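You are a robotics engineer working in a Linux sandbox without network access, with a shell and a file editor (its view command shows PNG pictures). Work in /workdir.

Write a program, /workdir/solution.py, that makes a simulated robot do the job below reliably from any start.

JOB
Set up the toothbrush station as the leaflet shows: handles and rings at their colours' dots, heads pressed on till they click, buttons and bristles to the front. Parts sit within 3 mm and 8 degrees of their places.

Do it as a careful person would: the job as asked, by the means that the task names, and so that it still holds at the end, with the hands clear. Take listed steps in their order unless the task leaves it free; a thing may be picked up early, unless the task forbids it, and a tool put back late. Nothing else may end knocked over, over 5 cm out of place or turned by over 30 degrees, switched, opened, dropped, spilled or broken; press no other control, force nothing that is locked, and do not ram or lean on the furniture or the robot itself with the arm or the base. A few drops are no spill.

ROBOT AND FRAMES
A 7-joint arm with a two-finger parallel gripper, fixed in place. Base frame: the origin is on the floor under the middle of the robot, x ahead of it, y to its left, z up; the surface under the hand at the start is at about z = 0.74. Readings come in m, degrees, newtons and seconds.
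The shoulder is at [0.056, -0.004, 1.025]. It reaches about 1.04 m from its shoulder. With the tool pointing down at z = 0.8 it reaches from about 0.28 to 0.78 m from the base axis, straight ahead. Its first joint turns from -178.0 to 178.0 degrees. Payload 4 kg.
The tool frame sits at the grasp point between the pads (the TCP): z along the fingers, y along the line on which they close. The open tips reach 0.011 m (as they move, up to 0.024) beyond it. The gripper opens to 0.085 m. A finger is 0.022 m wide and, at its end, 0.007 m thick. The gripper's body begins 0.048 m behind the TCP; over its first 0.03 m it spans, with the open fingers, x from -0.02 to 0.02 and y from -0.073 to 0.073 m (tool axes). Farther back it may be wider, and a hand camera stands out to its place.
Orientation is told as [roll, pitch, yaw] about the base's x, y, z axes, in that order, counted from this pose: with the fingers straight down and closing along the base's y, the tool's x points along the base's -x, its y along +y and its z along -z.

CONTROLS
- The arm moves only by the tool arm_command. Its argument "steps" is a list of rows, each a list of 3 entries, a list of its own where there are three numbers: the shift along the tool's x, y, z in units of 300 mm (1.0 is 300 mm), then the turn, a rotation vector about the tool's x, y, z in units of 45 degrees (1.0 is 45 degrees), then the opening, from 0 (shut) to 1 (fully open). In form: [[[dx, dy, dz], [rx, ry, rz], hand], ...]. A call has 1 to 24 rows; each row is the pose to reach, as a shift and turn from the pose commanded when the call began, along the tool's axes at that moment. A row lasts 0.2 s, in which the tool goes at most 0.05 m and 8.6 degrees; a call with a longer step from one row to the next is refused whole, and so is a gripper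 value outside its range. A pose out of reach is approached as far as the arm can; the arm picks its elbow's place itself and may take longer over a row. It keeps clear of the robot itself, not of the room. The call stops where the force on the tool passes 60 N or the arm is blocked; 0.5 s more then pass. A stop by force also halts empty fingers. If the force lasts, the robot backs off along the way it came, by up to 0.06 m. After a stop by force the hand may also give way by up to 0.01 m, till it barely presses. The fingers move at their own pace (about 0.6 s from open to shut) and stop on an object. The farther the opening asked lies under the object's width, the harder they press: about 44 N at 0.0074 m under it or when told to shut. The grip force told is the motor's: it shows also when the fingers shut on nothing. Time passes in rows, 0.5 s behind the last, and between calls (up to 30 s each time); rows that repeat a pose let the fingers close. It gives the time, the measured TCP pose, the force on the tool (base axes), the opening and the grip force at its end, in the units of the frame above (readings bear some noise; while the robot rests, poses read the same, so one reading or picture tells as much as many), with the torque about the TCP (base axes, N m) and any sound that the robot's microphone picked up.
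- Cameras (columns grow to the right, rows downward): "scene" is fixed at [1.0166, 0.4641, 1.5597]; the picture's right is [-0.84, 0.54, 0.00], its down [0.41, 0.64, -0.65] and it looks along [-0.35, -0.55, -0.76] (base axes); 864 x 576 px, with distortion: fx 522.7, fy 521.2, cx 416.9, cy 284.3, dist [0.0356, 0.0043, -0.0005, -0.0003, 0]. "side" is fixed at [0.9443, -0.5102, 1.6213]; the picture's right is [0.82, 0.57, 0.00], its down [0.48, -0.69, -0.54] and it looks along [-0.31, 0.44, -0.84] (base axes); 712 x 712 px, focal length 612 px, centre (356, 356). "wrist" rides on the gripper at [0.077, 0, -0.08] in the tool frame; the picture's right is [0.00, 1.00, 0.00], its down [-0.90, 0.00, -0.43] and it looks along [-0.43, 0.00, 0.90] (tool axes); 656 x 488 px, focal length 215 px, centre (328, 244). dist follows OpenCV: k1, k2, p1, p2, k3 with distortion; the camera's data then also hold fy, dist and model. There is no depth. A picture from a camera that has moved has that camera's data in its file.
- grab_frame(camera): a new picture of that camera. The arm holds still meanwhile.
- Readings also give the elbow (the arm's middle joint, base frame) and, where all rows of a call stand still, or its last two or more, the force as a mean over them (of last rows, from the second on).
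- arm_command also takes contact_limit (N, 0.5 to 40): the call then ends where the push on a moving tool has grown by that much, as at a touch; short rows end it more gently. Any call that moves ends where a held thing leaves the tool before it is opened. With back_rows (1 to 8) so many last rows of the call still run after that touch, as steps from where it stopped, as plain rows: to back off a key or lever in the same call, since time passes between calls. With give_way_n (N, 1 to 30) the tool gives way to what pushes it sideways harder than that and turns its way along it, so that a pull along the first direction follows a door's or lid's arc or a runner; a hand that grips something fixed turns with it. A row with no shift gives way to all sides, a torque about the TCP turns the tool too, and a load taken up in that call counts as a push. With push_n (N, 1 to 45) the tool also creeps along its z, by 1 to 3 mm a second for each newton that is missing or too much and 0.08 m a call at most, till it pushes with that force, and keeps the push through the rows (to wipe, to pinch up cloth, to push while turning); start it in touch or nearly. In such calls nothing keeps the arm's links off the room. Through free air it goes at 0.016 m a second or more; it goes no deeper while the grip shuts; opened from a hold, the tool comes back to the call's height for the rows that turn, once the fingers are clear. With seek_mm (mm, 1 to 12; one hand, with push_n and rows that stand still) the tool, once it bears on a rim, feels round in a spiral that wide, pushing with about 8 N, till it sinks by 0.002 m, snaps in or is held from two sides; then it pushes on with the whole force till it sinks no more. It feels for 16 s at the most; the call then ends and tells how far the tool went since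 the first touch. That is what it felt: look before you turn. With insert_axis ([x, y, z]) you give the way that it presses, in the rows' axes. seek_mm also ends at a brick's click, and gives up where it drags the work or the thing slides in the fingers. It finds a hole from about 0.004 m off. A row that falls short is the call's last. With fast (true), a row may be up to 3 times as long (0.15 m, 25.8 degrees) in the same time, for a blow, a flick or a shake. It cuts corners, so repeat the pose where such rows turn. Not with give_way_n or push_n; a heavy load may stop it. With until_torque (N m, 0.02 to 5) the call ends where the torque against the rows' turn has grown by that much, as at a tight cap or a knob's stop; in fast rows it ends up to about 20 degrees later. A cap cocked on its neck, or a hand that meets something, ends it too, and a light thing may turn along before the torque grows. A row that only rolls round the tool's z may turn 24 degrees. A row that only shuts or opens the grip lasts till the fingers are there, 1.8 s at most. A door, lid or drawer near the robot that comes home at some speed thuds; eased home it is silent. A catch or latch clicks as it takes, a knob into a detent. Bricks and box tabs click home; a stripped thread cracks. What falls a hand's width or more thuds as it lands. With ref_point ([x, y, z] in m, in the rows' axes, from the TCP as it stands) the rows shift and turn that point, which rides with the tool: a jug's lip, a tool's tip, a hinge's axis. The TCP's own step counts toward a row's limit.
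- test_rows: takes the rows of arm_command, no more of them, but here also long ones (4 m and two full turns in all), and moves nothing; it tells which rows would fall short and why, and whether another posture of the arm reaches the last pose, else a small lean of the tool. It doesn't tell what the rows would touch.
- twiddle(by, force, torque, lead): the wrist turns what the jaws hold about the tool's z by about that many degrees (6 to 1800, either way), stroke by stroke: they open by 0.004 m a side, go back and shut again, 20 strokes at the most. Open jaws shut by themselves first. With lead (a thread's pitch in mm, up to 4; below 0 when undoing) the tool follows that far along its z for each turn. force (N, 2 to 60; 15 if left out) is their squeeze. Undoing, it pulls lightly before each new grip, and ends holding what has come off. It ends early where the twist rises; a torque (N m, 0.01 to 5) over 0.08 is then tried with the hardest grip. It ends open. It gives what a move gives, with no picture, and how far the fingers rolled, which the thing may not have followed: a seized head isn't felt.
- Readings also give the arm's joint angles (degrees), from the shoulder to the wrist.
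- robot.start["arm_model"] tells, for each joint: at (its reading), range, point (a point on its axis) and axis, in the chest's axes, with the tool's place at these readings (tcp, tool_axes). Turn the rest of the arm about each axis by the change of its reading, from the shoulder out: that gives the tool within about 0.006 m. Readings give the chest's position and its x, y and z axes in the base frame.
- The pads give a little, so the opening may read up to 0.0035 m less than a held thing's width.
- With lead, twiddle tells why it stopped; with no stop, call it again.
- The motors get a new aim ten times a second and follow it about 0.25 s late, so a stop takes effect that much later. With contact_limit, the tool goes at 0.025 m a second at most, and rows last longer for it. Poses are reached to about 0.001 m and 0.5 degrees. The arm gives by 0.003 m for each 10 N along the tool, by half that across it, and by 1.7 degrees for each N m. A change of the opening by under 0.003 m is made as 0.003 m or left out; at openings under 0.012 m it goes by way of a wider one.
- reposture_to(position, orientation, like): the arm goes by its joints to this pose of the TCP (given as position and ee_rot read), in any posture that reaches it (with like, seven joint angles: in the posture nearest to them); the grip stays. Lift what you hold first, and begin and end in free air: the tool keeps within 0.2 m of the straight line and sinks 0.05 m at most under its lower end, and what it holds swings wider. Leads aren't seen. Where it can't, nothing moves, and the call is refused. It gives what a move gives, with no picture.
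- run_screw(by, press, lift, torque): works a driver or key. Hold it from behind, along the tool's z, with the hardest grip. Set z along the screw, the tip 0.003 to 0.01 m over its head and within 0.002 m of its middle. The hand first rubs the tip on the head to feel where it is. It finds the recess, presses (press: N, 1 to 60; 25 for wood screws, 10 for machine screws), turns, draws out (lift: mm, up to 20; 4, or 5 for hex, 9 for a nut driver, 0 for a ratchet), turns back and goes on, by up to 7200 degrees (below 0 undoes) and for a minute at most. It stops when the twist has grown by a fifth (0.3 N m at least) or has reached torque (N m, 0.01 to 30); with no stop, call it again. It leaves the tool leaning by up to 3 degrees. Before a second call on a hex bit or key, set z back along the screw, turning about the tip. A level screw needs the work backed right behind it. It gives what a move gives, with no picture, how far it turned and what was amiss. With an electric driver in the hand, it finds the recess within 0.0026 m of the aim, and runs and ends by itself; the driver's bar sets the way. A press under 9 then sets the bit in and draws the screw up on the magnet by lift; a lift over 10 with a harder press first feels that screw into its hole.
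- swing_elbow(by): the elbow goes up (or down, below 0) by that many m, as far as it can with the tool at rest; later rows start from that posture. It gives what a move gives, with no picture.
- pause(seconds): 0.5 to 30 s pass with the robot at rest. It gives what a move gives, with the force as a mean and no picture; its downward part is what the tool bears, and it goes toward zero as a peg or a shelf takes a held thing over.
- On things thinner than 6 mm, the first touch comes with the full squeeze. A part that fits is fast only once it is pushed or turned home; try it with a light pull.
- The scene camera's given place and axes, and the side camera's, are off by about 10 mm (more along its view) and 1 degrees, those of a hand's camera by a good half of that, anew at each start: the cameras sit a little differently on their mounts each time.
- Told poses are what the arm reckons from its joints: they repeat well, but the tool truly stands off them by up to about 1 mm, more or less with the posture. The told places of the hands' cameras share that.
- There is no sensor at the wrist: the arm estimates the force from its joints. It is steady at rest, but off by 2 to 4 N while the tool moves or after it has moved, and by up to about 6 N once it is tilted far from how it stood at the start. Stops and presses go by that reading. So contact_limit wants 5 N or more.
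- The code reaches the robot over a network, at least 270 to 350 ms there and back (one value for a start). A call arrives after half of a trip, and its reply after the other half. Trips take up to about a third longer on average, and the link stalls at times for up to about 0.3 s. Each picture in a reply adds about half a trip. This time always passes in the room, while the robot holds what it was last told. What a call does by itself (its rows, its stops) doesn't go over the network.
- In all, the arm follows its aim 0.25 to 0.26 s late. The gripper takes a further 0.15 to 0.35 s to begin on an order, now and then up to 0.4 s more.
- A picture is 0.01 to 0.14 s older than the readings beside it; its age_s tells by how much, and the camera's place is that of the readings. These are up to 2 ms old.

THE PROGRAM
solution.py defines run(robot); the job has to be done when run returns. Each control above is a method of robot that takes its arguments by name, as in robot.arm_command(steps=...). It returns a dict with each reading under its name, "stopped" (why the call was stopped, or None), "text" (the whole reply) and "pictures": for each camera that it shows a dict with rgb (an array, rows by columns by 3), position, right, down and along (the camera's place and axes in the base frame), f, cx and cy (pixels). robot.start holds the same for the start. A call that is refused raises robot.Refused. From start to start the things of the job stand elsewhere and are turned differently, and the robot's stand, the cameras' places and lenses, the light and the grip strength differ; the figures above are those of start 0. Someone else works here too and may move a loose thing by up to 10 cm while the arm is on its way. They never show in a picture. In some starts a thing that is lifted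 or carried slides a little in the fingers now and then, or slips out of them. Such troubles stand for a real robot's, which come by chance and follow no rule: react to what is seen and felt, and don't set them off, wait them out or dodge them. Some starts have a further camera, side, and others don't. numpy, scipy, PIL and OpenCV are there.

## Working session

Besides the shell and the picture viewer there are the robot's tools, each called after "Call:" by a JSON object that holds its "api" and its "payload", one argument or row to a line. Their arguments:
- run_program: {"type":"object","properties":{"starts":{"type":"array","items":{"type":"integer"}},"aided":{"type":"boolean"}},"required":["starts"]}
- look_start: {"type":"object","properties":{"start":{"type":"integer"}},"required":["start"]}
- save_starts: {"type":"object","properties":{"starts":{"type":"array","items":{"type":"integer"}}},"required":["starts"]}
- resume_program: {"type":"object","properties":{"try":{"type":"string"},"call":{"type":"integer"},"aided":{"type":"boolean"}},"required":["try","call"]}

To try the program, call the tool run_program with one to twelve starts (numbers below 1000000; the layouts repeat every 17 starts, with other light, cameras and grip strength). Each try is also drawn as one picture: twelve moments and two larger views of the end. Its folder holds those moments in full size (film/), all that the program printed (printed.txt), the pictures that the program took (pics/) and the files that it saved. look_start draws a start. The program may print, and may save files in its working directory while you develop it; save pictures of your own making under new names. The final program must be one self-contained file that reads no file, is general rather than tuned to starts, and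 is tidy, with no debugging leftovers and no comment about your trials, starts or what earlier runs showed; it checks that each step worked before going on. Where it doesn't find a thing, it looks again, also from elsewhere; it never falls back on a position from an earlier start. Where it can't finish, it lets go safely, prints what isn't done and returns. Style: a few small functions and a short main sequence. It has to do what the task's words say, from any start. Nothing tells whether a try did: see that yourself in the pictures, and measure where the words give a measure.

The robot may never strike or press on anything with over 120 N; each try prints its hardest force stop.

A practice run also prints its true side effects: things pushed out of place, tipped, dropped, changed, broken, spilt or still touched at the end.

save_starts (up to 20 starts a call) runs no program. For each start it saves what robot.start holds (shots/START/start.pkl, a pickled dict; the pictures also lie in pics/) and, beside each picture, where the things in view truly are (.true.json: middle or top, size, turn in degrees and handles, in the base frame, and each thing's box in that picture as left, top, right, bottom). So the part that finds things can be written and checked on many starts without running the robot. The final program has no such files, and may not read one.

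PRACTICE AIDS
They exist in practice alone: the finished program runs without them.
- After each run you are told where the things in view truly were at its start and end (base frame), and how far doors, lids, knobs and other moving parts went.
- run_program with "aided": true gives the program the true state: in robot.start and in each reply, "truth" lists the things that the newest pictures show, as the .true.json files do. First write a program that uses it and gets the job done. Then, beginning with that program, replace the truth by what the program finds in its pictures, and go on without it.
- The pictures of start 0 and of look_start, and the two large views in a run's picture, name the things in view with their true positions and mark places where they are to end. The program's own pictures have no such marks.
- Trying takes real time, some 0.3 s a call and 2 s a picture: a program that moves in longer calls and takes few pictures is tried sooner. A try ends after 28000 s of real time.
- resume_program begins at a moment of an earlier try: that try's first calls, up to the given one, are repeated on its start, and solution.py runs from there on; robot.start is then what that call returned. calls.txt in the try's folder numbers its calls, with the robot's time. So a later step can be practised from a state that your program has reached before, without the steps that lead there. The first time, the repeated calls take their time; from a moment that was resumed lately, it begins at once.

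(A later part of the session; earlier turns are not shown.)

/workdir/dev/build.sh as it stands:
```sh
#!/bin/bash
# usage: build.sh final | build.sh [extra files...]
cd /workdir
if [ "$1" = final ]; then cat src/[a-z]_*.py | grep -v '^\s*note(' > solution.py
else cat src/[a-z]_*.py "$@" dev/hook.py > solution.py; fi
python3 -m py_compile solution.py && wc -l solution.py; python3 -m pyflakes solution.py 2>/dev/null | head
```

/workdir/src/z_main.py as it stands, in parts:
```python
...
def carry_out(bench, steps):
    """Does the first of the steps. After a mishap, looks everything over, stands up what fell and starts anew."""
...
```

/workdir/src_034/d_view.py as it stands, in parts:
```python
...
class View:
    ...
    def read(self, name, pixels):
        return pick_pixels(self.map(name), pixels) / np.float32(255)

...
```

```bash
cd /workdir && cat src/i_steps.py src/z_main.py; cat dev/m_resume.py | head -60; cat dev/mkresume.py
```

```text
# ---------------------------------------------------------------- taking and seating a part

NUDGES = ((0, 0), (1.3, 0), (-1.3, 0), (0, 1.3), (0, -1.3), (2.8, 0), (-2.8, 0))


def above(hand, part, width):
    """The hand's pose, raised until the fingertips are well over the part's top."""
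    return raised(hand, skin(part)[:, 2].max() + 25 - to_world(hand, [0, 0, tip_height(width)])[2])


def choose(bench, wanted, parts):
    """The plan for the standing part that is easiest to bring to the seat. One that is on the base goes first."""
    parts = [part for part in parts if part.name == wanted.name and part.stands]
    parts = [part for part in parts if on_base(part.pose, bench.base)] or parts
    under = [part for part in bench.placed if apart(part.seat, wanted.seat) < 5]
    plans = [plan_grip(part, wanted.seat, bench.room(part, *under)) for part in parts]
    return min(plans, key=lambda plan: plan.cost, default=Plan())


def has_gone(view, part, parts):
    """Whether the view has a clear sight of the part's place and shows it empty."""
    sight = np.c_[np.linspace(view.eye, to_world(part.pose, [0, 0, part.shape.height / 2]), 40), np.full(40, 6)]
    clear = gaps_to_parts(sight[None], [other for other in parts if other is not part])[0] > 0
    return part.kind != "peg" and clear and nearest_views([view], part) and fit_part([view], part)[1] < FAINTEST


def look_before_taking(bench, plan, wary):
    """The part as it shows from over it. If wary, also makes sure that its neighbours are in their places."""
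    part = plan.part
    view = bench.look(above(plan.take, part, plan.width))
    seen, share = fit_part([view], part, (0, 1, 6) if part.stands else (0, 1))
    note("take", part, seen.pose - part.pose, share)
    neighbours = [other for other in bench.loose if wary and apart(other.pose, part.pose) < 180]
    if share < FAINTEST or any(has_gone(view, other, bench.loose) for other in neighbours):
        raise Trouble("things are not where they were seen")
    return seen


def take_part(bench, plan, wary):
    """Grips the plan's part where it is seen now, and lifts it."""
    arm = bench.arm
    arm.opening = plan.width + plan.play
    seen = look_before_taking(bench, plan, wary)
    hand = facing_out(chain(seen.pose, inverse(plan.part.pose), plan.take))
    arm.align(raised(above(hand, seen, plan.width), -20))
    arm.lower(hand[2])
    if arm.pose[2] > hand[2] + 2.5:
        tips = to_world(arm.pose, [(0, side * (arm.width / 2 + 4), tip_height(arm.width)) for side in (1, -1)])
        bench.snags += [Part("peg", "", upright(tip)) for tip in tips]
        raise Trouble("something is in the fingers' way")
    arm.align(hand)
    arm.grip(0)
    note("  gripped", arm.width, arm.reply["grip_force"], arm.pose - hand)
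    if abs(arm.width - plan.width) > (3 if seen.stands else 7):
        raise Trouble("the fingers did not close on it properly")
    bench.loose.remove(plan.part)
    bench.held = replace(seen, pose=chain(inverse(arm.pose), seen.pose) * [1, 0, 1, 1, 1, 1])
    bench.origin = seen.pose
    arm.rise(arm.pose[2] + 25, step=6)


def seat_in_sight(bench, views, wanted):
    """Where the part has to go in fact: on the handle as it was seen to stand, or in the hole as it shows now."""
    for part in bench.placed:
        if part.kind == "handle" and apart(part.seat, wanted.seat) < 5:
            return np.r_[part.pose[:2], wanted.seat[2:]]
    base, share = fit_base(views, bench.base, (6, 7), (4, 2.5, 1.5, 1.5))
    note("  seat", (base - bench.base)[:2], share)
    return wanted.seat + (base - bench.base if share > 0.5 else 0)


def hand_pose_for(held, place, hand):
    """The hand's pose that stands the held part on the place, turning the least from the given pose."""
    yaw, period = chain(hand, held.pose)[5], held.shape.period
    return chain(upright(place[:3], yaw + (wrap(place[5] - yaw, period) if period else 0)), inverse(held.pose))


def aim_at_seat(bench, wanted, hand):
    """Looks at the held part and its seat, again if in doubt; returns the hand's pose that brings the part home."""
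    for _ in range(3):
        views = [bench.look(raised(hand, wanted.shape.entry + height)) for height in (60, 22)]
        held, share = fit_held(views, bench.held)
        note("  held", to_local(bench.held.pose, held.pose[:3]), held.pose[3:] - bench.held.pose[3:], share, bench.arm.width, bench.held.pose)
        if share > 0.5:
            bench.held = held
            break
    return hand_pose_for(bench.held, seat_in_sight(bench, views, wanted), hand)


def insert(arm, home, entry, slack, nudges):
    """Feels the held part into its place with light pushes; returns whether it got to within the slack."""
    for nudge in nudges:
        arm.align(shifted(home, *nudge, entry + 3))
        before = np.inf
        while arm.pose[2] < before - 0.5:
            before = arm.pose[2]
            arm.lower(home[2] - 3, 2.5)
            note("  push", nudge, arm.pose - home, arm.reply["force"], bool(arm.reply["stopped"]))
            if arm.pose[2] < home[2] + slack:
                return True
        arm.rise(home[2] + entry + 3, step=6)
    return False


def snap_on(arm):
    """Presses the held head down, harder each time, until it clicks."""
    for force in (20, 27, 34, 40):
        arm.lower(arm.pose[2] - 30, 1.3, force)
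        note("  press", force, arm.pose, arm.reply["force"], arm.reply.get("heard"))
        if any(sound in str(arm.reply.get("heard")) for sound in ("snap", "click")):
            return
    raise Trouble("it does not click")


def put_part(bench, wanted, hand):
    arm, shape = bench.arm, wanted.shape
    for extra, nudges in ((0, NUDGES[:1]), (0, NUDGES), (1, NUDGES[:1]), (2, NUDGES)):
        home = aim_at_seat(bench, wanted, hand)
        sunk = insert(arm, home, shape.entry, shape.slack + extra, nudges)
        beside_shaft = wanted.kind == "head" and arm.pose[2] < home[2] - 1  # on the shaft, it would need a press
        if sunk and not beside_shaft:
            break
    else:
        raise Trouble("it does not go in")
    if wanted.kind == "head":
        snap_on(arm)
    arm.grip(shape.width + PUTTING_PLAY)
    bench.held = None
    arm.move(above(home, wanted, shape.width), step=12)


def inspect(bench, wanted):
    """The part as it stands at its seat, and whether it sits right. In doubt, looks from the side as well."""
    views, over = [bench.look()], bench.arm.pose
    for free in ((0, 1), (0, 1, 2)):
        part, share = fit_standing(views, wanted, free)
        shift = np.linalg.norm(part.pose[:3] - wanted.seat[:3])
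        turn = abs(wrap(part.pose[5] - wanted.seat[5], wanted.shape.period or 360))
        note("  check", np.r_[(part.pose - wanted.seat)[:5], turn], share)
        if share > FAINTEST and shift < 2.8 and turn < (8 if wanted.kind == "head" else 5):
            return part, True
        if len(views) == 1:
            views += [bench.look(shifted(over, 0, y, 30)) for y in (-45, 45)]
    if share < FAINTEST:
        raise Trouble("it is not seen on its seat")
    return part, False


def install(bench, wanted, plan, wary):
    """Brings the plan's part to its seat, and sets it again if it does not sit right."""
    for _ in range(3):
        note("plan", wanted, plan.cost, plan.take, plan.put)
        if plan.part is None:
            raise Trouble("it is not found, or there is no room to grip it")
        take_part(bench, plan, wary)
        put_part(bench, wanted, plan.put)
        part, right = inspect(bench, wanted)
        if right:
            bench.placed.append(part)
            return
        note("TROUBLE sits wrong")
        bench.loose.append(part)
        plan = choose(bench, wanted, [part])
    raise Trouble("it does not sit right")


# ---------------------------------------------------------------- after a mishap

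def roll_out(bench, plan):
    """Rolls a lying part a little way under the fingertips."""
    arm = bench.arm
    arm.grip(SLIT)
    bench.travel(raised(plan.take, 15))
    arm.align(raised(plan.take, 6))
    arm.lower(plan.take[2] - 10, 1.5, 5)
    note("  touch", arm.pose - plan.take, arm.reply["force"], bool(arm.reply["stopped"]))
    arm.follow(between(arm.pose, arm.pose + plan.put - plan.take, 1.5), push_n=6)
    note("  rolled", arm.pose - plan.put, arm.reply["force"])
    arm.rise(arm.pose[2] + 20, step=6)


def set_on_table(bench, plan):
    """Picks up the plan's part and sets it on the table in front of the base."""
    arm = bench.arm
    take_part(bench, plan, wary=False)
    bench.travel(raised(plan.put, 60))
    arm.move(raised(plan.put, 12), step=12)
    arm.lower(plan.put[2] - 8, 2.0, 5)
    note("  stood", arm.pose - plan.put, arm.reply["force"], arm.width)
    part, bench.held = replace(plan.part, pose=chain(arm.pose, bench.held.pose)), None
    arm.grip(WIDE_OPENING)
    arm.move(above(arm.pose, part, WIDE_OPENING), step=12)
    bench.loose.append(part)


def make_way(bench, wanted, stuck):
    """Stands up a fallen part or, if the job is stuck, makes room for the wanted one. Returns whether it did either."""
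    fallen = [part for part in bench.loose if not part.stands]
    remedies = [(plan_standing_up, set_on_table, part) for part in fallen]
    if stuck:
        remedies += [(plan_clearing, set_on_table, part) for part in bench.loose if part.name == wanted.name]
        remedies += [(plan_rolling, roll_out, part) for part in fallen]
    for planner, action, part in remedies:
        plan = planner(part, bench.room(part))
        note("RECOVER", planner.__name__, part, part.middle, lean(part.pose), plan.part, plan.cost, plan.take, plan.put, plan.play)
        if plan.part is not None:
            action(bench, plan)
            return True
    return False


def set_down(bench):
    """Puts the held part back where it was taken from or, failing that, on whatever is below it."""
    hand = facing_out(chain(bench.origin, inverse(bench.held.pose)))
    with suppress(Trouble):
        bench.travel(raised(hand, 30))
        if insert(bench.arm, hand, 20, 3, NUDGES + NUDGES[:1]):
            return
    with suppress(Trouble):
        bench.arm.lower(hand[2] - 10)


def free_hand(bench):
    """Sets down whatever the hand still holds, lets go and rises."""
    arm = bench.arm
    arm.settle()
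    if bench.held is not None and not arm.is_empty():
        set_down(bench)
    bench.held = None
    if arm.opening == 0:
        arm.grip(arm.width + PUTTING_PLAY)
    arm.rise(max(arm.pose[2], TABLE_HEIGHT + 260), step=20)


# ---------------------------------------------------------------- the job

def leaflet_steps(bench):
    """The parts on their seats, in the leaflet's order."""
    spots = [(kind, colour if kind in ("handle", "ring") else "", 0, y)
             for kind in ("cup", "handle", "ring", "head") for y, colour in zip(SLOTS, bench.colours)]
    spots += [(kind, "", x, y) for kind, (x, y, _) in FRONT_HOLES.items()]
    seats = [chain(bench.base, upright([x, y, SHAPES[kind].level - HOLE_DEPTH])) for kind, _, x, y in spots]
    return [Part(kind, colour, seat, seat) for (kind, colour, _, _), seat in zip(spots, seats)]


def carry_out(bench, steps):
    """Does the first of the steps. After a mishap, looks everything over, stands up what fell and starts anew."""
    for attempt in range(12):
        try:
            if attempt:
                free_hand(bench)
                bench.start_over()
                survey(bench, steps)
            plan = choose(bench, steps[0], bench.loose)
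            if not make_way(bench, steps[0], stuck=plan.part is None):
                return install(bench, steps[0], plan, wary=attempt == 0)
        except Trouble as trouble:
            print(f"Setback with the {steps[0]}: {trouble}.")
            note("TROUBLE", steps[0], trouble)
    raise Trouble(f"the {steps[0]} could not be put in place")


def run(robot):
    bench, steps = Bench(robot), []
    try:
        locate_base(bench)
        steps = leaflet_steps(bench)
        survey(bench, steps)
        while steps:
            carry_out(bench, steps)
            steps.pop(0)
        print("The toothbrush station is set up.")
    except Trouble as trouble:
        print(f"Stopping, as {trouble}. Not in place: {', '.join(map(str, steps)) or 'all parts'}.")
    with suppress(Trouble):
        free_hand(bench)
        bench.arm.withdraw()


TABLE = [([0.3111, -0.4797, 0.8973], [468.8, -369.7, 767.7, 0.0, 0.0, -44.7], [2.5, -0.2, 7.5, -0.3, -0.2, 1.0], [392.1, -299.6, 745.1, -0.0, -29.6, -44.6], 6), ([0.5935, -0.0028, 1.1301], [593.3, -30.3, 767.6, 0.0, 0.0, -0.0], [-7.4, -1.6, -3.3, 0.0, 0.2, 0.2], [485.0, -57.9, 745.0, 0.0, -29.6, -0.9], 6), ([0.5428, -0.1075, 0.9333], [543.3, -79.1, 767.0, 0.0, 0.0, -0.0], [6.2, 2.8, -5.6, 0.2, -0.1, 0.7], [435.2, -74.6, 744.4, 0.0, -29.6, -1.1], 1), ([0.4862, 0.3898, 1.1285], [542.8, 120.5, 768.1, 0.0, 0.0, 0.3], [-4.9, 3.9, -4.2, -0.8, 0.1, 0.6], [442.6, 95.9, 745.5, 0.0, -29.6, 0.1], 17), ([0.6529, 0.5001, 0.9588], [542.8, 120.5, 768.1, 0.0, 0.0, 0.3], [-4.9, 3.9, -4.2, -0.8, 0.1, 0.6], [442.6, 95.9, 745.5, 0.0, -29.6, 0.1], 9), ([0.5914, 0.0663, 1.1322], [592.9, 19.3, 768.6, 0.0, 0.0, 0.1], [-1.1, 6.8, -2.3, 0.3, 0.3, -0.3], [488.5, -19.4, 746.0, -0.0, -29.6, 2.1], 7), ([0.6445, 0.0593, 0.9784], [592.9, -29.8, 767.7, 0.0, 0.0, 0.1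], [3.4, -1.3, 0.7, 0.4, 0.4, 0.3], [494.4, -30.2, 745.1, 0.0, -29.6, 0.0], 16)]
def run(robot):
    bench = Bench(robot)
    _, base, mount, leaflet, n = min(TABLE, key=lambda row: np.linalg.norm(np.subtract(row[0], robot.start['position'])))
    bench.base, bench.mount, bench.leaflet, bench.colours = np.array(base), np.array(mount), np.array(leaflet), list(COLOURS)
    steps = leaflet_steps(bench); bench.placed, steps = steps[:n], steps[n:]
    bench.arm.opening = 0; bench.origin = np.zeros(6)
    free_hand(bench); bench.start_over(); survey(bench, steps)
    try: carry_out(bench, steps)
    except Trouble as t: print('GAVE UP', t)
    bench.arm.withdraw()
from lib import *
T=[]
for a in sys.argv[1:]:
    run,c,n=a.split(':'); run='/workdir/runs/'+run; mount,base=mount_of(run)
    leaflet=find_leaflet([v for v in wrist_views(run,mount,only=range(1,9)) if v],base)[0]
    pos=pickle.load(open(run+'/log.pkl','rb'))[int(c)][2]['position']
    T.append((pos,base.tolist(),mount.tolist(),leaflet.round(1).tolist(),int(n)))
open('m_resume.py','w').write(f'''

TABLE = {T}
def run(robot):
    bench = Bench(robot)
    _, base, mount, leaflet, n = min(TABLE, key=lambda row: np.linalg.norm(np.subtract(row[0], robot.start['position'])))
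    bench.base, bench.mount, bench.leaflet, bench.colours = np.array(base), np.array(mount), np.array(leaflet), list(COLOURS)
    steps = leaflet_steps(bench); bench.placed, steps = steps[:n], steps[n:]
    bench.arm.opening = 0; bench.origin = np.zeros(6)
    free_hand(bench); bench.start_over(); survey(bench, steps)
    try: carry_out(bench, steps)
    except Trouble as t: print('GAVE UP', t)
    bench.arm.withdraw()
''')
```

```bash
cd /workdir && ls runs | tail -30; for s in 500 505 506; do echo == $s; cat runs/034_start$s/printed.txt | cut -c1-200 | head -30; grep -n "TROUBLE\|DROP\|drop\|^.*plan " runs/034_start$s/log.txt | cut -c1-170 | tail -32; done
```

```text
028_start5
029_start8
030_start9
031_start400
031_start401
031_start402
031_start403
031_start404
031_start405
031_start406
031_start407
031_start408
032_start409
032_start410
032_start411
032_start412
032_start413
032_start414
032_start415
032_start416
032_start417
033_start415
034_start500
034_start501
034_start502
034_start503
034_start504
034_start505
034_start506
034_start507
== 500
drops: cup, blue ring, blue handle
Setback with the cup: the fingers are empty.
Setback with the blue handle: the fingers are empty.
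Setback with the blue ring: the fingers are empty.
Setback with the head: it does not click.
Setback with the head: there is no room to pick up the fallen head.
Setback with the head: there is no room to pick up the fallen head.
Setback with the head: there is no room to pick up the fallen head.
Setback with the head: there is no room to pick up the fallen head.
Setback with the head: there is no room to pick up the fallen head.
Setback with the head: there is no room to pick up the fallen head.
Setback with the head: there is no room to pick up the fallen head.
Setback with the head: there is no room to pick up the fallen head.
GAVE UP the head could not be put in place
187:c431 p106 TROUBLE missing Counter({('handle', 'blue'): 1})
206:c458 p117 TROUBLE missing Counter({('handle', 'blue'): 1})
207:c458 p117 plan blue handle 1.10 [594.0 -1.8 874.3 0.0 0.0 -28.1] [594.0 -1.8 874.3 0.0 0.0 -28.1]
214:c477 p121 plan yellow handle 0.93 [585.2 -341.1 872.3 0.0 0.0 -24.3] [594.1 54.2 874.3 0.0 0.0 -28.1]
221:c506 p125 plan teal ring 0.63 [711.3 214.9 773.8 0.0 0.0 29.9] [593.8 -113.8 911.2 0.0 0.0 -10.1]
227:c528 p129 plan pink ring 1.52 [716.6 341.9 775.3 0.0 -10.0 29.9] [593.0 -57.6 912.7 0.0 -10.0 -10.1]
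233:c560 p133 plan blue ring 0.04 [708.1 150.8 773.8 0.0 0.0 9.9] [594.0 -1.8 911.2 0.0 0.0 -0.1]
236:c575 p135     DROP at [594.2 -1.7 960.2] None
237:c577 p135 TROUBLE blue ring the fingers are empty
247:c610 p146 TROUBLE missing Counter({('ring', 'blue'): 1})
258:c637 p157 TROUBLE missing Counter({('ring', 'blue'): 1})
268:c662 p168 TROUBLE missing Counter({('ring', 'blue'): 1})
269:c662 p168 plan blue ring 0.00 [594.0 -1.8 911.2 0.0 0.0 -0.1] [594.0 -1.8 911.2 0.0 0.0 -0.1]
275:c689 p172 plan yellow ring 0.59 [699.1 273.6 774.7 0.0 -5.0 19.9] [593.6 54.1 912.1 0.0 -5.0 9.9]
281:c710 p176 plan head 0.38 [628.4 154.7 820.8 0.0 0.0 -4.6] [593.8 -113.8 966.3 0.0 0.0 -0.1]
299:c770 p181 TROUBLE head it does not click
307:c809 p192 TROUBLE missing Counter({('head', ''): 1})
321:c835 p203 TROUBLE head there is no room to pick up the fallen head
328:c866 p214 TROUBLE missing Counter({('head', ''): 1})
342:c892 p225 TROUBLE head there is no room to pick up the fallen head
349:c923 p236 TROUBLE missing Counter({('head', ''): 1})
363:c951 p247 TROUBLE head there is no room to pick up the fallen head
370:c984 p258 TROUBLE missing Counter({('head', ''): 1})
384:c1010 p269 TROUBLE head there is no room to pick up the fallen head
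391:c1042 p280 TROUBLE missing Counter({('head', ''): 1})
405:c1069 p291 TROUBLE head there is no room to pick up the fallen head
412:c1099 p302 TROUBLE missing Counter({('head', ''): 1})
426:c1124 p313 TROUBLE head there is no room to pick up the fallen head
433:c1155 p324 TROUBLE missing Counter({('head', ''): 1})
447:c1182 p335 TROUBLE head there is no room to pick up the fallen head
454:c1213 p346 TROUBLE missing Counter({('head', ''): 1})
468:c1241 p357 TROUBLE head there is no room to pick up the fallen head
== 505
drops: tube, yellow handle, cup
Setback with the cup: the fingers are empty.
Setback with the yellow handle: the fingers are empty.
Setback with the tube: the fingers are empty.
GAVE UP the tube could not be put in place
46:c126 p31 TROUBLE cup the fingers are empty
65:c160 p42 TROUBLE missing Counter({('cup', ''): 1})
90:c185 p53 plan cup 0.83 [489.2 -351.3 794.6 0.0 0.0 -7.1] [488.0 -350.5 792.6 0.0 0.0 -4.8]
97:c209 p57 plan cup 1.91 [316.0 -699.4 796.6 0.0 -15.0 -74.8] [526.3 -310.7 794.6 0.0 -15.0 -4.8]
104:c237 p61 plan teal handle 0.53 [265.3 -525.5 872.0 0.0 0.0 -65.9] [409.1 -429.9 874.0 0.0 0.0 -65.8]
111:c265 p65 plan pink handle 0.82 [174.7 -616.3 872.0 0.0 0.0 -73.8] [448.5 -390.2 874.0 0.0 0.0 -72.8]
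118:c294 p69 plan blue handle 0.94 [310.3 -481.2 872.0 0.0 0.0 -72.6] [488.0 -350.5 874.0 0.0 0.0 -72.8]
125:c324 p73 plan yellow handle 0.90 [219.9 -570.9 872.0 0.0 0.0 -73.5] [527.5 -310.8 874.0 0.0 0.0 -72.8]
129:c338 p74     DROP at [528.9 -311.6 1070.6] thud
130:c340 p74 TROUBLE yellow handle the fingers are empty
144:c374 p85 TROUBLE missing Counter({('handle', 'yellow'): 1})
183:c447 p108 plan yellow handle 6.69 [580.1 -477.8 866.0 0.0 15.0 73.8] [527.8 -312.2 876.0 0.0 15.0 -79.8]
190:c466 p112 plan teal ring 1.08 [725.9 -270.5 775.0 0.0 -10.0 -24.8] [408.5 -429.1 912.4 0.0 -10.0 -54.8]
196:c493 p116 plan pink ring 2.02 [814.5 -179.4 775.8 0.0 -20.0 -14.8] [446.6 -388.3 913.2 0.0 -20.0 -44.8]
202:c522 p120 plan blue ring 5.11 [659.9 -308.8 775.0 0.0 -10.0 -54.8] [487.2 -349.9 912.4 0.0 -10.0 -34.8]
208:c554 p124 plan yellow ring 1.31 [754.2 -229.5 775.0 0.0 -10.0 -4.8] [526.7 -310.2 912.4 0.0 -10.0 -34.8]
214:c578 p128 plan head 0.31 [624.2 -259.8 820.4 0.0 0.0 -44.7] [409.1 -429.9 965.9 0.0 0.0 -44.8]
222:c610 p132 plan head 0.30 [670.2 -214.7 820.4 0.0 0.0 -44.2] [448.5 -390.2 965.9 0.0 0.0 -44.8]
230:c639 p136 plan head 0.95 [714.9 -168.7 821.3 0.0 -5.0 -46.2] [487.7 -350.1 966.8 0.0 -5.0 -44.8]
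238:c665 p140 plan head 4.42 [760.2 -123.4 821.3 0.0 -5.0 -48.9] [527.2 -310.4 966.8 0.0 -5.0 -44.8]
246:c692 p144 plan timer 1.64 [721.2 -113.1 838.1 0.0 0.0 -4.8] [551.0 -373.6 836.1 0.0 0.0 -44.8]
253:c717 p148 plan tube 1.63 [637.5 -141.0 884.3 0.0 0.0 -49.4] [472.0 -453.1 882.3 0.0 0.0 -134.8]
257:c729 p149     DROP at [470.0 -410.9 1130.0] thud
258:c732 p149 TROUBLE tube the fingers are empty
260:c764 p160 TROUBLE missing Counter({('tube', ''): 1})
272:c832 p182 TROUBLE missing Counter({('tube', ''): 1})
284:c904 p204 TROUBLE missing Counter({('tube', ''): 1})
296:c977 p226 TROUBLE missing Counter({('tube', ''): 1})
308:c1052 p248 TROUBLE missing Counter({('tube', ''): 1})
320:c1123 p270 TROUBLE missing Counter({('tube', ''): 1})
332:c1190 p292 TROUBLE missing Counter({('tube', ''): 1})
344:c1261 p314 TROUBLE missing Counter({('tube', ''): 1})
== 506
drops: yellow handle, head, tube
Setback with the yellow handle: the fingers are empty.
Setback with the yellow handle: there is no room to pick up the fallen timer.
Setback with the yellow handle: there is no room to pick up the fallen timer.
Setback with the yellow handle: there is no room to pick up the fallen timer.
Setback with the yellow handle: there is no room to pick up the fallen timer.
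Setback with the yellow handle: there is no room to pick up the fallen timer.
Setback with the yellow handle: there is no room to pick up the fallen timer.
GAVE UP the yellow handle could not be put in place
26:c51 p20 plan cup 0.34 [585.9 -392.8 794.6 0.0 0.0 -39.9] [542.9 -164.3 792.6 0.0 0.0 -19.9]
33:c77 p24 plan cup 0.89 [684.4 -289.2 795.5 0.0 -5.0 -19.9] [542.5 -108.0 793.5 0.0 -5.0 -39.9]
40:c101 p28 plan cup 2.45 [577.2 -334.2 795.5 0.0 -5.0 -159.9] [542.4 -52.0 793.5 0.0 -5.0 -39.9]
47:c134 p32 plan cup 2.53 [686.4 -441.1 797.0 0.0 -20.0 -39.9] [540.8 2.2 795.0 0.0 -20.0 40.1]
54:c162 p36 plan teal handle 0.47 [528.6 -325.7 872.1 0.0 0.0 -23.6] [542.9 -164.3 874.1 0.0 0.0 -20.9]
61:c193 p40 plan pink handle 1.15 [523.1 -453.2 872.9 0.0 -5.0 -24.4] [542.4 -108.1 874.9 0.0 -5.0 -20.9]
68:c220 p44 plan blue handle 0.70 [531.1 -261.7 872.1 0.0 0.0 -30.6] [542.7 -52.3 874.1 0.0 0.0 -27.9]
75:c247 p48 plan yellow handle 0.86 [526.0 -389.4 872.1 0.0 0.0 -31.2] [542.5 3.7 874.1 0.0 0.0 -27.9]
79:c257 p49     DROP at [544.0 3.9 1072.2] thud
80:c259 p49 TROUBLE yellow handle the fingers are empty
93:c293 p60 TROUBLE missing Counter({('handle', 'yellow'): 1, ('timer', ''): 1})
115:c319 p71 TROUBLE missing Counter({('tube', ''): 1})
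140:c344 p82 TROUBLE yellow handle there is no room to pick up the fallen timer
155:c375 p93 TROUBLE missing Counter({('handle', 'yellow'): 1, ('timer', ''): 1})
177:c403 p104 TROUBLE missing Counter({('tube', ''): 1})
217:c472 p126 TROUBLE missing Counter({('handle', 'yellow'): 1, ('timer', ''): 1})
239:c500 p137 TROUBLE missing Counter({('tube', ''): 1})
264:c526 p148 TROUBLE yellow handle there is no room to pick up the fallen timer
278:c556 p159 TROUBLE missing Counter({('handle', 'yellow'): 1, ('timer', ''): 1})
300:c581 p170 TROUBLE missing Counter({('tube', ''): 1})
342:c661 p193 TROUBLE missing Counter({('timer', ''): 1})
360:c686 p204 TROUBLE missing Counter({('tube', ''): 1})
381:c713 p215 TROUBLE yellow handle there is no room to pick up the fallen timer
396:c746 p226 TROUBLE missing Counter({('timer', ''): 1})
414:c773 p237 TROUBLE missing Counter({('tube', ''): 1})
435:c799 p248 TROUBLE yellow handle there is no room to pick up the fallen timer
451:c833 p259 TROUBLE missing Counter({('timer', ''): 1})
469:c861 p270 TROUBLE missing Counter({('tube', ''): 1})
490:c885 p281 TROUBLE yellow handle there is no room to pick up the fallen timer
504:c914 p292 TROUBLE missing Counter({('timer', ''): 1})
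522:c943 p303 TROUBLE missing Counter({('tube', ''): 1})
544:c971 p314 TROUBLE yellow handle there is no room to pick up the fallen timer
```

```bash
cd /workdir && cat dev/hook.py dev/drop.py dev/m_drops.py; sed -n 1,80p dev/lib.py
```

```text
# ---- dev logging proxy
import pickle as _pickle, traceback as _tb
_run = run
_state = {'calls': 0, 'pics': 0, 'time': 0}
def note(*things):
    def show(t):
        if isinstance(t, (np.ndarray, list)) and len(t) and not isinstance(t[0], str): return str(np.round(t, 1).tolist()).replace(',', '')
        return f'{t:.2f}' if isinstance(t, (float, np.floating)) else str(t)
    with open('log.txt', 'a') as f: f.write(f"c{_state['calls']} p{_state['pics']} " + ' '.join(map(show, things)) + '\n')
np.set_printoptions(suppress=True, linewidth=200)
class _Proxy:
    def __init__(s, robot):
        s._r = robot; s.start = robot.start; s.Refused = robot.Refused; s.log = []; s._keep('start', {}, robot.start)
    def _keep(s, name, kw, rep):
        rep = dict(rep)
        if rep.get('pictures'):
            rep['pictures'] = {c: {k: v for k, v in p.items() if k != 'rgb'} for c, p in rep['pictures'].items()}
            if name != 'start': _state['pics'] += 1
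        _state['calls'] = len(s.log)
        if rep.get('heard') and 'push_n' not in kw: note('    HEARD', rep['heard'])
        if rep.get('stopped') and 'contact_limit' not in kw and 'push_n' not in kw: note('    STOPPED', rep['stopped'])
        s.log.append((name, kw, rep))
    def __getattr__(s, name):
        def call(**kw):
            rep = getattr(s._r, name)(**kw); s._keep(name, kw, rep); return rep
        return call
def run(robot):
    p = _Proxy(robot)
    try: _run(p)
    except Exception:
        note(_tb.format_exc()); print(_tb.format_exc().splitlines()[-1][:200])
        p.grab_frame(camera='wrist'); p.grab_frame(camera='scene')
    finally: _pickle.dump(p.log, open('log.pkl', 'wb'))


# ---- dev: injected drops
_drop = {'armed': None, 'rng': None}
class _Dropper:
    def __init__(s, robot):
        s._r = robot; s.start = robot.start; s.Refused = robot.Refused
        _drop['rng'] = np.random.default_rng(int(abs(robot.start['pictures']['scene']['position'][0]) * 1e6) + SEED)
    def __getattr__(s, name): return getattr(s._r, name)
    def arm_command(s, steps, **kw):
        if _drop['armed'] is not None and len(steps) > 2:
            if _drop['armed'] < len(steps) or 'contact_limit' in kw:
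                k = min(_drop['armed'], len(steps) - 1); _drop['armed'] = None
                rows = [[a, b, c if i < k else _drop['open']] for i, (a, b, c) in enumerate(steps[:k + 3])]
                rep = s._r.arm_command(steps=rows + rows[-1:])
                note('    DROP at', np.multiply(rep['position'], 1000), rep.get('heard'))
                s._r.arm_command(steps=[[[0, 0, 0], [0, 0, 0], _drop['open']]] * 3)
                return s._r.arm_command(steps=[[[0, 0, -0.1], [0, 0, 0], _drop['open']], [[0, 0, -0.2], [0, 0, 0], _drop['open']], [[0, 0, -0.2], [0, 0, 0], 0]] + [[[0, 0, -0.2], [0, 0, 0], 0]] * 5)
            _drop['armed'] -= len(steps)
        return s._r.arm_command(steps=steps, **kw)
def arm_drop(bench, low=1, high=18):
    _drop['armed'] = int(_drop['rng'].integers(low, high)); _drop['open'] = (bench.held.shape.width + 8) / 85


SEED = 2
_take, _plan = take_part, {'now': False}
def take_part(bench, plan, wary):
    _take(bench, plan, wary)
    if _plan['now']:
        _plan['now'] = False; arm_drop(bench)
def run(robot):
    bench = Bench(_Dropper(robot))
    locate_base(bench); steps = leaflet_steps(bench); survey(bench, steps)
    todo, skipped, rng = list(steps), [], _drop['rng']
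    kinds = rng.choice(['cup', 'handle', 'ring', 'head', 'timer', 'tube'], 3, replace=False, p=[.2, .2, .2, .2, .1, .1])
    chosen = [[s for s in todo if s.kind == k][rng.integers(4) if k not in ('timer', 'tube') else 0] for k in kinds]
    print('drops:', ', '.join(map(str, chosen)))
    for step in todo:
        if step in skipped: continue
        steps.remove(step); steps.insert(0, step); _plan['now'] = step in chosen
        try: carry_out(bench, steps)
        except Trouble as t:
            print('GAVE UP', t); note('GAVE UP', t)
            break
        steps.remove(step)
    with suppress(Trouble):
        free_hand(bench); bench.arm.withdraw()
import glob,sys,os,pickle,json
exec(compile(''.join(open(f).read() for f in sorted(glob.glob('/workdir/src/[a-z]_*.py'))),'SRC','exec'))
def truth(s):
    seen={}
    for f in glob.glob(f'/workdir/shots/{s%17}/pics/*.true.json'):
        for t in json.load(open(f))['things']: seen[(t['name'],tuple(t['centre']))]=t
    return list(seen.values())
def calls(run):
    log=pickle.load(open(f'{run}/log.pkl','rb'))
    pics={c:sorted(glob.glob(f'{run}/pics/*_{c}.png'),key=lambda f:int(f.split('/')[-1].split('_')[0])) for c in ('scene','side','wrist')}
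    n={c:0 for c in pics}
    for name,kw,rep in log:
        for c,p in (rep.get('pictures') or {}).items():
            if n[c]<len(pics[c]): p['file']=pics[c][n[c]]
            n[c]+=1
    return log
def rgb(p):
    p=dict(p); p['rgb']=cv2.imread(p['file'])[:,:,::-1].copy(); return p
def wrist_views(run,mount=np.zeros(6),only=None):
    out=[];last=None
    for name,kw,rep in calls(run):
        if 'position' in rep: last=rep
        if name=='grab_frame' and 'wrist' in rep['pictures']:
            if only is not None and len(out) not in only: out.append(None); continue
            r,p,y=last['ee_rot']; hand=np.r_[np.multiply(last['position'],1000),-r,-p,wrap(y-180)]
            out.append(View(rgb(rep['pictures']['wrist']),hand,last['grip_width']*1000,mount))
    return out
np.set_printoptions(suppress=True,linewidth=200)
def calibrated(run,n=8,only=None):
    views=wrist_views(run,only=only)
    base=find_base(views[0])
    base,share=fit_base(views[:n],base,(0,1,2,3,4,5,6,7,8,11),(12,12,8,5,3,2,1.5,1.5)); mount=views[0].mount
    for v in views:
        if v: v.set_mount(mount)
    return views,mount,base,share
KIND={'drip cup':'cup','brush handle':'handle','marker ring':'ring','brush head':'head','sand timer':'timer','toothpaste tube':'tube'}
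def true_parts(s):
    out=[]
    for t in truth(s):
        k=[v for n,v in KIND.items() if n in t['name']][0]; c=t['name'].split()[0]
        p=upright([t['centre'][0]*1000,t['centre'][1]*1000,t['foot_top_z'][0]*1000],t['yaw']-90)
        if k=='head': p[:3]=to_world(p,[-2,0,0])
        out.append(Part(k,c if c in COLOURS else '',p))
    return out
def draw(view,kind,pose,half=60,scale=4):
    rows=part_outline(kind,to_local(pose,view.eye)); px=view.project(to_world(pose,rows[:,:3]))
    c=((px.min(0)+px.max(0))/2).round().astype(int)
    im=cv2.copyMakeBorder((np.clip(view.image,0,1)*255).astype('u1')[:,:,::-1],400,400,400,400,0)
    im=cv2.resize(im[c[1]-half+400:c[1]+half+400,c[0]-half+400:c[0]+half+400],None,fx=scale,fy=scale,interpolation=cv2.INTER_CUBIC)
    vis=view.read('open',px)>0.9
    for p,v in zip(px,vis): cv2.circle(im,tuple((((p-c+half+0.5)*scale-0.5)*16).round().astype(int).tolist()),20,(0,0,255) if v else (255,255,0),-1,cv2.LINE_AA,4)
    return im
def sheet(ims,cols,out):
    while len(ims)%cols: ims.append(ims[0]*0)
    cv2.imwrite(out,np.vstack([np.hstack(ims[i:i+cols]) for i in range(0,len(ims),cols)]))
def mount_of(run):
    import re
    l=[x for x in open(run+'/log.txt') if ' base [' in x][0]
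    a=re.findall(r'\[([-0-9. ]+)\]',l)
    return np.array(a[1].split(),float),np.array(a[0].split(),float)
```

```bash
cd /workdir/dev && python3 - <<'E'
import re
s=open('mkresume.py').read()
s=s.replace("""    try: carry_out(bench, steps)
    except Trouble as t: print('GAVE UP', t)""","""    try:
        while steps: carry_out(bench, steps); steps.pop(0)
        print('done')
    except Trouble as t: print('GAVE UP', t)""")
open('mkresume.py','w').write(s)
E
sed -n 805,812p ../runs/034_start500/calls.txt | cut -c1-150; sed -n 729,736p ../runs/034_start505/calls.txt | cut -c1-150;  sed -n 257,264p ../runs/034_start506/calls.txt | cut -c1-150; grep " base " ../runs/034_start50[056]/log.txt | cut -c1-250
python3 mkresume.py 034_start500:808:12 034_start505:763:17 034_start506:292:7 && cat m_resume.py | cut -c1-900 && cd .. && dev/build.sh dev/m_resume.py
```

```text
805 1515.2 s arm_command
806 1515.5 s grab_frame
807 1517.6 s arm_command
808 1518.9 s arm_command
809 1519.2 s grab_frame
810 1540.9 s arm_command
811 1544.7 s arm_command
812 1545.0 s grab_frame
729 1353.8 s arm_command
730 1355.3 s arm_command
731 1357.9 s arm_command
732 1359.4 s arm_command
733 1361.2 s pause
734 1362.7 s arm_command
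735 1364.0 s arm_command
736 1365.4 s arm_command
257 455.6 s arm_command
258 457.1 s arm_command
259 460.6 s arm_command
260 462.5 s pause
261 464.0 s arm_command
262 465.3 s arm_command
263 466.9 s arm_command
264 470.1 s reposture_to
../runs/034_start500/log.txt:c26 p9 base [594.0 -29.8 768.2 0.0 0.0 -0.1] [-3.6 3.3 0.2 0.0 0.9 -0.2] 0.98 ['teal', 'pink', 'blue', 'yellow'] [486.8 -62.0 745.6 0.0 -29.6 0.8] 0.93
../runs/034_start505/log.txt:c25 p9 base [468.3 -370.3 767.9 0.0 0.0 -44.8] [1.9 -0.1 -3.7 -0.0 0.3 0.3] 0.99 ['teal', 'pink', 'blue', 'yellow'] [391.8 -300.3 745.3 0.0 -29.6 -44.7] 0.98
../runs/034_start506/log.txt:c25 p9 base [542.7 -80.3 767.9 0.0 0.0 0.1] [-5.0 7.4 0.0 -0.3 -0.2 0.1] 0.96 ['teal', 'pink', 'blue', 'yellow'] [438.4 -71.1 745.3 0.0 -29.6 -1.5] 0.91


TABLE = [([0.6342, 0.2598, 0.9676], [594.0, -29.8, 768.2, 0.0, 0.0, -0.1], [-3.6, 3.3, 0.2, 0.0, 0.9, -0.2], [486.9, -62.1, 745.6, 0.0, -29.6, 0.8], 12), ([0.6586, -0.1931, 0.9684], [468.3, -370.3, 767.9, 0.0, 0.0, -44.8], [1.9, -0.1, -3.7, -0.0, 0.3, 0.3], [391.7, -300.3, 745.3, 0.0, -29.6, -44.6], 17), ([0.5825, 0.2094, 0.9677], [542.7, -80.3, 767.9, 0.0, 0.0, 0.1], [-5.0, 7.4, 0.0, -0.3, -0.2, 0.1], [438.4, -71.7, 745.3, 0.0, -29.6, -1.6], 7)]
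def run(robot):
    bench = Bench(robot)
    _, base, mount, leaflet, n = min(TABLE, key=lambda row: np.linalg.norm(np.subtract(row[0], robot.start['position'])))
    bench.base, bench.mount, bench.leaflet, bench.colours = np.array(base), np.array(mount), np.array(leaflet), list(COLOURS)
    steps = leaflet_steps(bench); bench.placed, steps = steps[:n], steps[n:]
    bench.arm.opening = 0; bench.origin = np.zeros(6)
    free_hand(bench); bench.start_over(); survey(bench, steps)
    try:
        while steps: carry_out(bench, steps); steps.pop(0)
        print('done')
    except Trouble as t: print('GAVE UP', t)
    bench.arm.withdraw()
1599 solution.py
```

Call:
{"api": "resume_program", "payload": {
  "try": "034_start500",
  "call": 808
}}

```text
start 500: the program ran to its end; ended at 4593 s after 1359 calls; force stops 1, the hardest at 62 N; side effects: none; picture: runs/035_start500/film.png
truly, at the start (base frame, m): drip cup middle [0.642, -0.394, 0.766], turned 176.0 degrees; teal brush handle middle [0.581, -0.277, 0.829], turned 94.0 degrees; teal marker ring middle [0.711, 0.214, 0.752], turned 87.0 degrees; drip cup middle [0.704, -0.286, 0.766], turned -160.0 degrees; pink brush handle middle [0.589, -0.405, 0.829], turned 94.0 degrees; pink marker ring middle [0.717, 0.342, 0.752], turned 87.0 degrees; drip cup middle [0.636, -0.331, 0.766], turned 6.0 degrees; blue brush handle middle [0.577, -0.213, 0.829], turned 94.0 degrees; blue marker ring middle [0.708, 0.15, 0.752], turned 87.0 degrees; drip cup middle [0.717, -0.213, 0.766], turned 111.0 degrees; yellow brush handle middle [0.585, -0.341, 0.829], turned 94.0 degrees; yellow marker ring middle [0.699, 0.273, 0.752], turned 104.0 degrees; mint toothpaste tube middle [0.568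, 0.237, 0.811], turned 129.0 degrees; sand timer middle [0.553, 0.153, 0.79], turned -66.0 degrees; brush head middle [0.63, 0.154, 0.784], turned 87.0 degrees; brush head middle [0.633, 0.218, 0.784], turned 87.0 degrees
truly, at the end (base frame, m): drip cup middle [0.594, 0.054, 0.764], turned -114.0 degrees; teal brush handle middle [0.592, -0.114, 0.831], turned 96.0 degrees; teal marker ring middle [0.592, -0.114, 0.889], turned 126.0 degrees; drip cup middle [0.593, -0.057, 0.764], turned -180.0 degrees; pink brush handle middle [0.592, -0.057, 0.831], turned 90.0 degrees; pink marker ring middle [0.592, -0.057, 0.889], turned 48.0 degrees; drip cup middle [0.593, -0.002, 0.764], turned 76.0 degrees; blue brush handle middle [0.592, -0.003, 0.831], turned 91.0 degrees; blue marker ring middle [0.592, -0.002, 0.889], turned 62.0 degrees; drip cup middle [0.593, -0.114, 0.764], turned -142.0 degrees; yellow brush handle middle [0.594, 0.054, 0.831], turned 94.0 degrees; yellow marker ring middle [0.594, 0.055, 0.889], turned 93.0 degrees; mint toothpaste tube middle [0.568, 0.237, 0.811], turned 129.0 degrees; sand timer middle [0.553, 0.153, 0.79], turned -66.0 degrees; brush head middle [0.738, -0.065, 0.747], turned 176.0 degrees; brush head middle [0.595, -0.114, 0.93], turned 90.0 degrees
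Setback with the head: things are not where they were seen.
Setback with the head: it is not found, or there is no room to grip it.
Setback with the head: things are not where they were seen.
Setback with the head: it is not found, or there is no room to grip it.
Setback with the head: it is not found, or there is no room to grip it.
Setback with the head: it is not found, or there is no room to grip it.
Setback with the head: it is not found, or there is no room to grip it.
Setback with the head: it is not found, or there is no room to grip it.
Setback with the head: it is not found, or there is no room to grip it.
Setback with the head: it is not found, or there is no room to grip it.
Setback with the head: it is not found, or there is no room to grip it.
Setback with the head: it is not found, or there is no room to grip it.
Setback with the head: it is not found, or there is no room to grip it.
GAVE UP the head could not be put in place
```

Call:
{"api": "resume_program", "payload": {
  "try": "034_start505",
  "call": 763
}}

```text
start 505: the program ran to its end; ended at 1786 s after 215 calls; force stops 0; side effects: none; picture: runs/036_start505/film.png
truly, at the start (base frame, m): drip cup middle [0.233, -0.65, 0.766], turned 30.0 degrees; teal brush handle middle [0.267, -0.525, 0.829], turned 45.0 degrees; teal marker ring middle [0.727, -0.27, 0.752], turned 45.0 degrees; drip cup middle [0.318, -0.701, 0.766], turned -133.0 degrees; pink brush handle middle [0.176, -0.616, 0.829], turned 45.0 degrees; pink marker ring middle [0.817, -0.179, 0.752], turned 45.0 degrees; drip cup middle [0.384, -0.628, 0.766], turned 147.0 degrees; blue brush handle middle [0.312, -0.48, 0.829], turned 45.0 degrees; blue marker ring middle [0.661, -0.309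, 0.752], turned -104.0 degrees; drip cup middle [0.432, -0.599, 0.766], turned -49.0 degrees; yellow brush handle middle [0.222, -0.571, 0.829], turned 45.0 degrees; yellow marker ring middle [0.755, -0.229, 0.752], turned 149.0 degrees; mint toothpaste tube middle [0.638, -0.14, 0.811], turned -50.0 degrees; sand timer middle [0.722, -0.112, 0.79], turned -152.0 degrees; brush head middle [0.627, -0.26, 0.784], turned 45.0 degrees; brush head middle [0.672, -0.215, 0.784], turned 45.0 degrees
truly, at the end (base frame, m): drip cup middle [0.41, -0.429, 0.764], turned 50.0 degrees; teal brush handle middle [0.409, -0.428, 0.831], turned 45.0 degrees; teal marker ring middle [0.409, -0.429, 0.889], turned 16.0 degrees; drip cup middle [0.529, -0.31, 0.764], turned -63.0 degrees; pink brush handle middle [0.448, -0.389, 0.831], turned 45.0 degrees; pink marker ring middle [0.448, -0.389, 0.889], turned 16.0 degrees; drip cup middle [0.449, -0.389, 0.764], turned -113.0 degrees; blue brush handle middle [0.489, -0.349, 0.831], turned 45.0 degrees; blue marker ring middle [0.489, -0.35, 0.889], turned -80.0 degrees; drip cup middle [0.489, -0.35, 0.764], turned -3.0 degrees; yellow brush handle middle [0.529, -0.309, 0.831], turned 45.0 degrees; yellow marker ring middle [0.528, -0.31, 0.889], turned 118.0 degrees; mint toothpaste tube middle [0.473, -0.452, 0.809], turned 45.0 degrees; sand timer middle [0.552, -0.374, 0.788], turned 168.0 degrees; brush head middle [0.411, -0.43, 0.93], turned 45.0 degrees; brush head middle [0.45, -0.39, 0.93], turned 45.0 degrees
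done
```

Call:
{"api": "resume_program", "payload": {
  "try": "034_start506",
  "call": 292
}}

```text
start 506: the program ran to its end; ended at 1985 s after 727 calls; force stops 0; side effects: none; picture: runs/037_start506/film.png
truly, at the start (base frame, m): drip cup middle [0.688, -0.443, 0.766], turned -95.0 degrees; teal brush handle middle [0.529, -0.325, 0.829], turned 88.0 degrees; teal marker ring middle [0.662, 0.182, 0.752], turned 90.0 degrees; drip cup middle [0.577, -0.334, 0.766], turned 84.0 degrees; pink brush handle middle [0.524, -0.453, 0.829], turned 88.0 degrees; pink marker ring middle [0.645, 0.307, 0.752], turned 102.0 degrees; drip cup middle [0.586, -0.393, 0.766], turned -40.0 degrees; blue brush handle middle [0.531, -0.261, 0.829], turned 88.0 degrees; blue marker ring middle [0.647, 0.136, 0.752], turned -123.0 degrees; drip cup middle [0.685, -0.289, 0.766], turned -19.0 degrees; yellow brush handle middle [0.526, -0.389, 0.829], turned 88.0 degrees; yellow marker ring middle [0.662, 0.246, 0.752], turned 90.0 degrees; mint toothpaste tube middle [0.502, 0.165, 0.811], turned 90.0 degrees; sand timer middle [0.506, 0.107, 0.79], turned 88.0 degrees; brush head middle [0.584, 0.118, 0.784], turned 90.0 degrees; brush head middle [0.584, 0.182, 0.784], turned 90.0 degrees
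truly, at the end (base frame, m): drip cup middle [0.542, 0.003, 0.764], turned -14.0 degrees; teal brush handle middle [0.542, -0.164, 0.831], turned 90.0 degrees; teal marker ring middle [0.541, -0.164, 0.889], turned 52.0 degrees; drip cup middle [0.542, -0.053, 0.764], turned -156.0 degrees; pink brush handle middle [0.543, -0.108, 0.831], turned 90.0 degrees; pink marker ring middle [0.543, -0.108, 0.889], turned 63.0 degrees; drip cup middle [0.542, -0.165, 0.764], turned -21.0 degrees; blue brush handle middle [0.541, -0.053, 0.831], turned 90.0 degrees; blue marker ring middle [0.541, -0.053, 0.889], turned -114.0 degrees; drip cup middle [0.543, -0.108, 0.764], turned -39.0 degrees; yellow brush handle middle [0.542, 0.003, 0.831], turned 91.0 degrees; yellow marker ring middle [0.542, 0.003, 0.889], turned 71.0 degrees; mint toothpaste tube middle [0.604, -0.137, 0.809], turned -90.0 degrees; sand timer middle [0.604, -0.024, 0.788], turned 152.0 degrees; brush head middle [0.544, -0.164, 0.93], turned 90.0 degrees; brush head middle [0.545, -0.108, 0.93], turned 90.0 degrees
done
```

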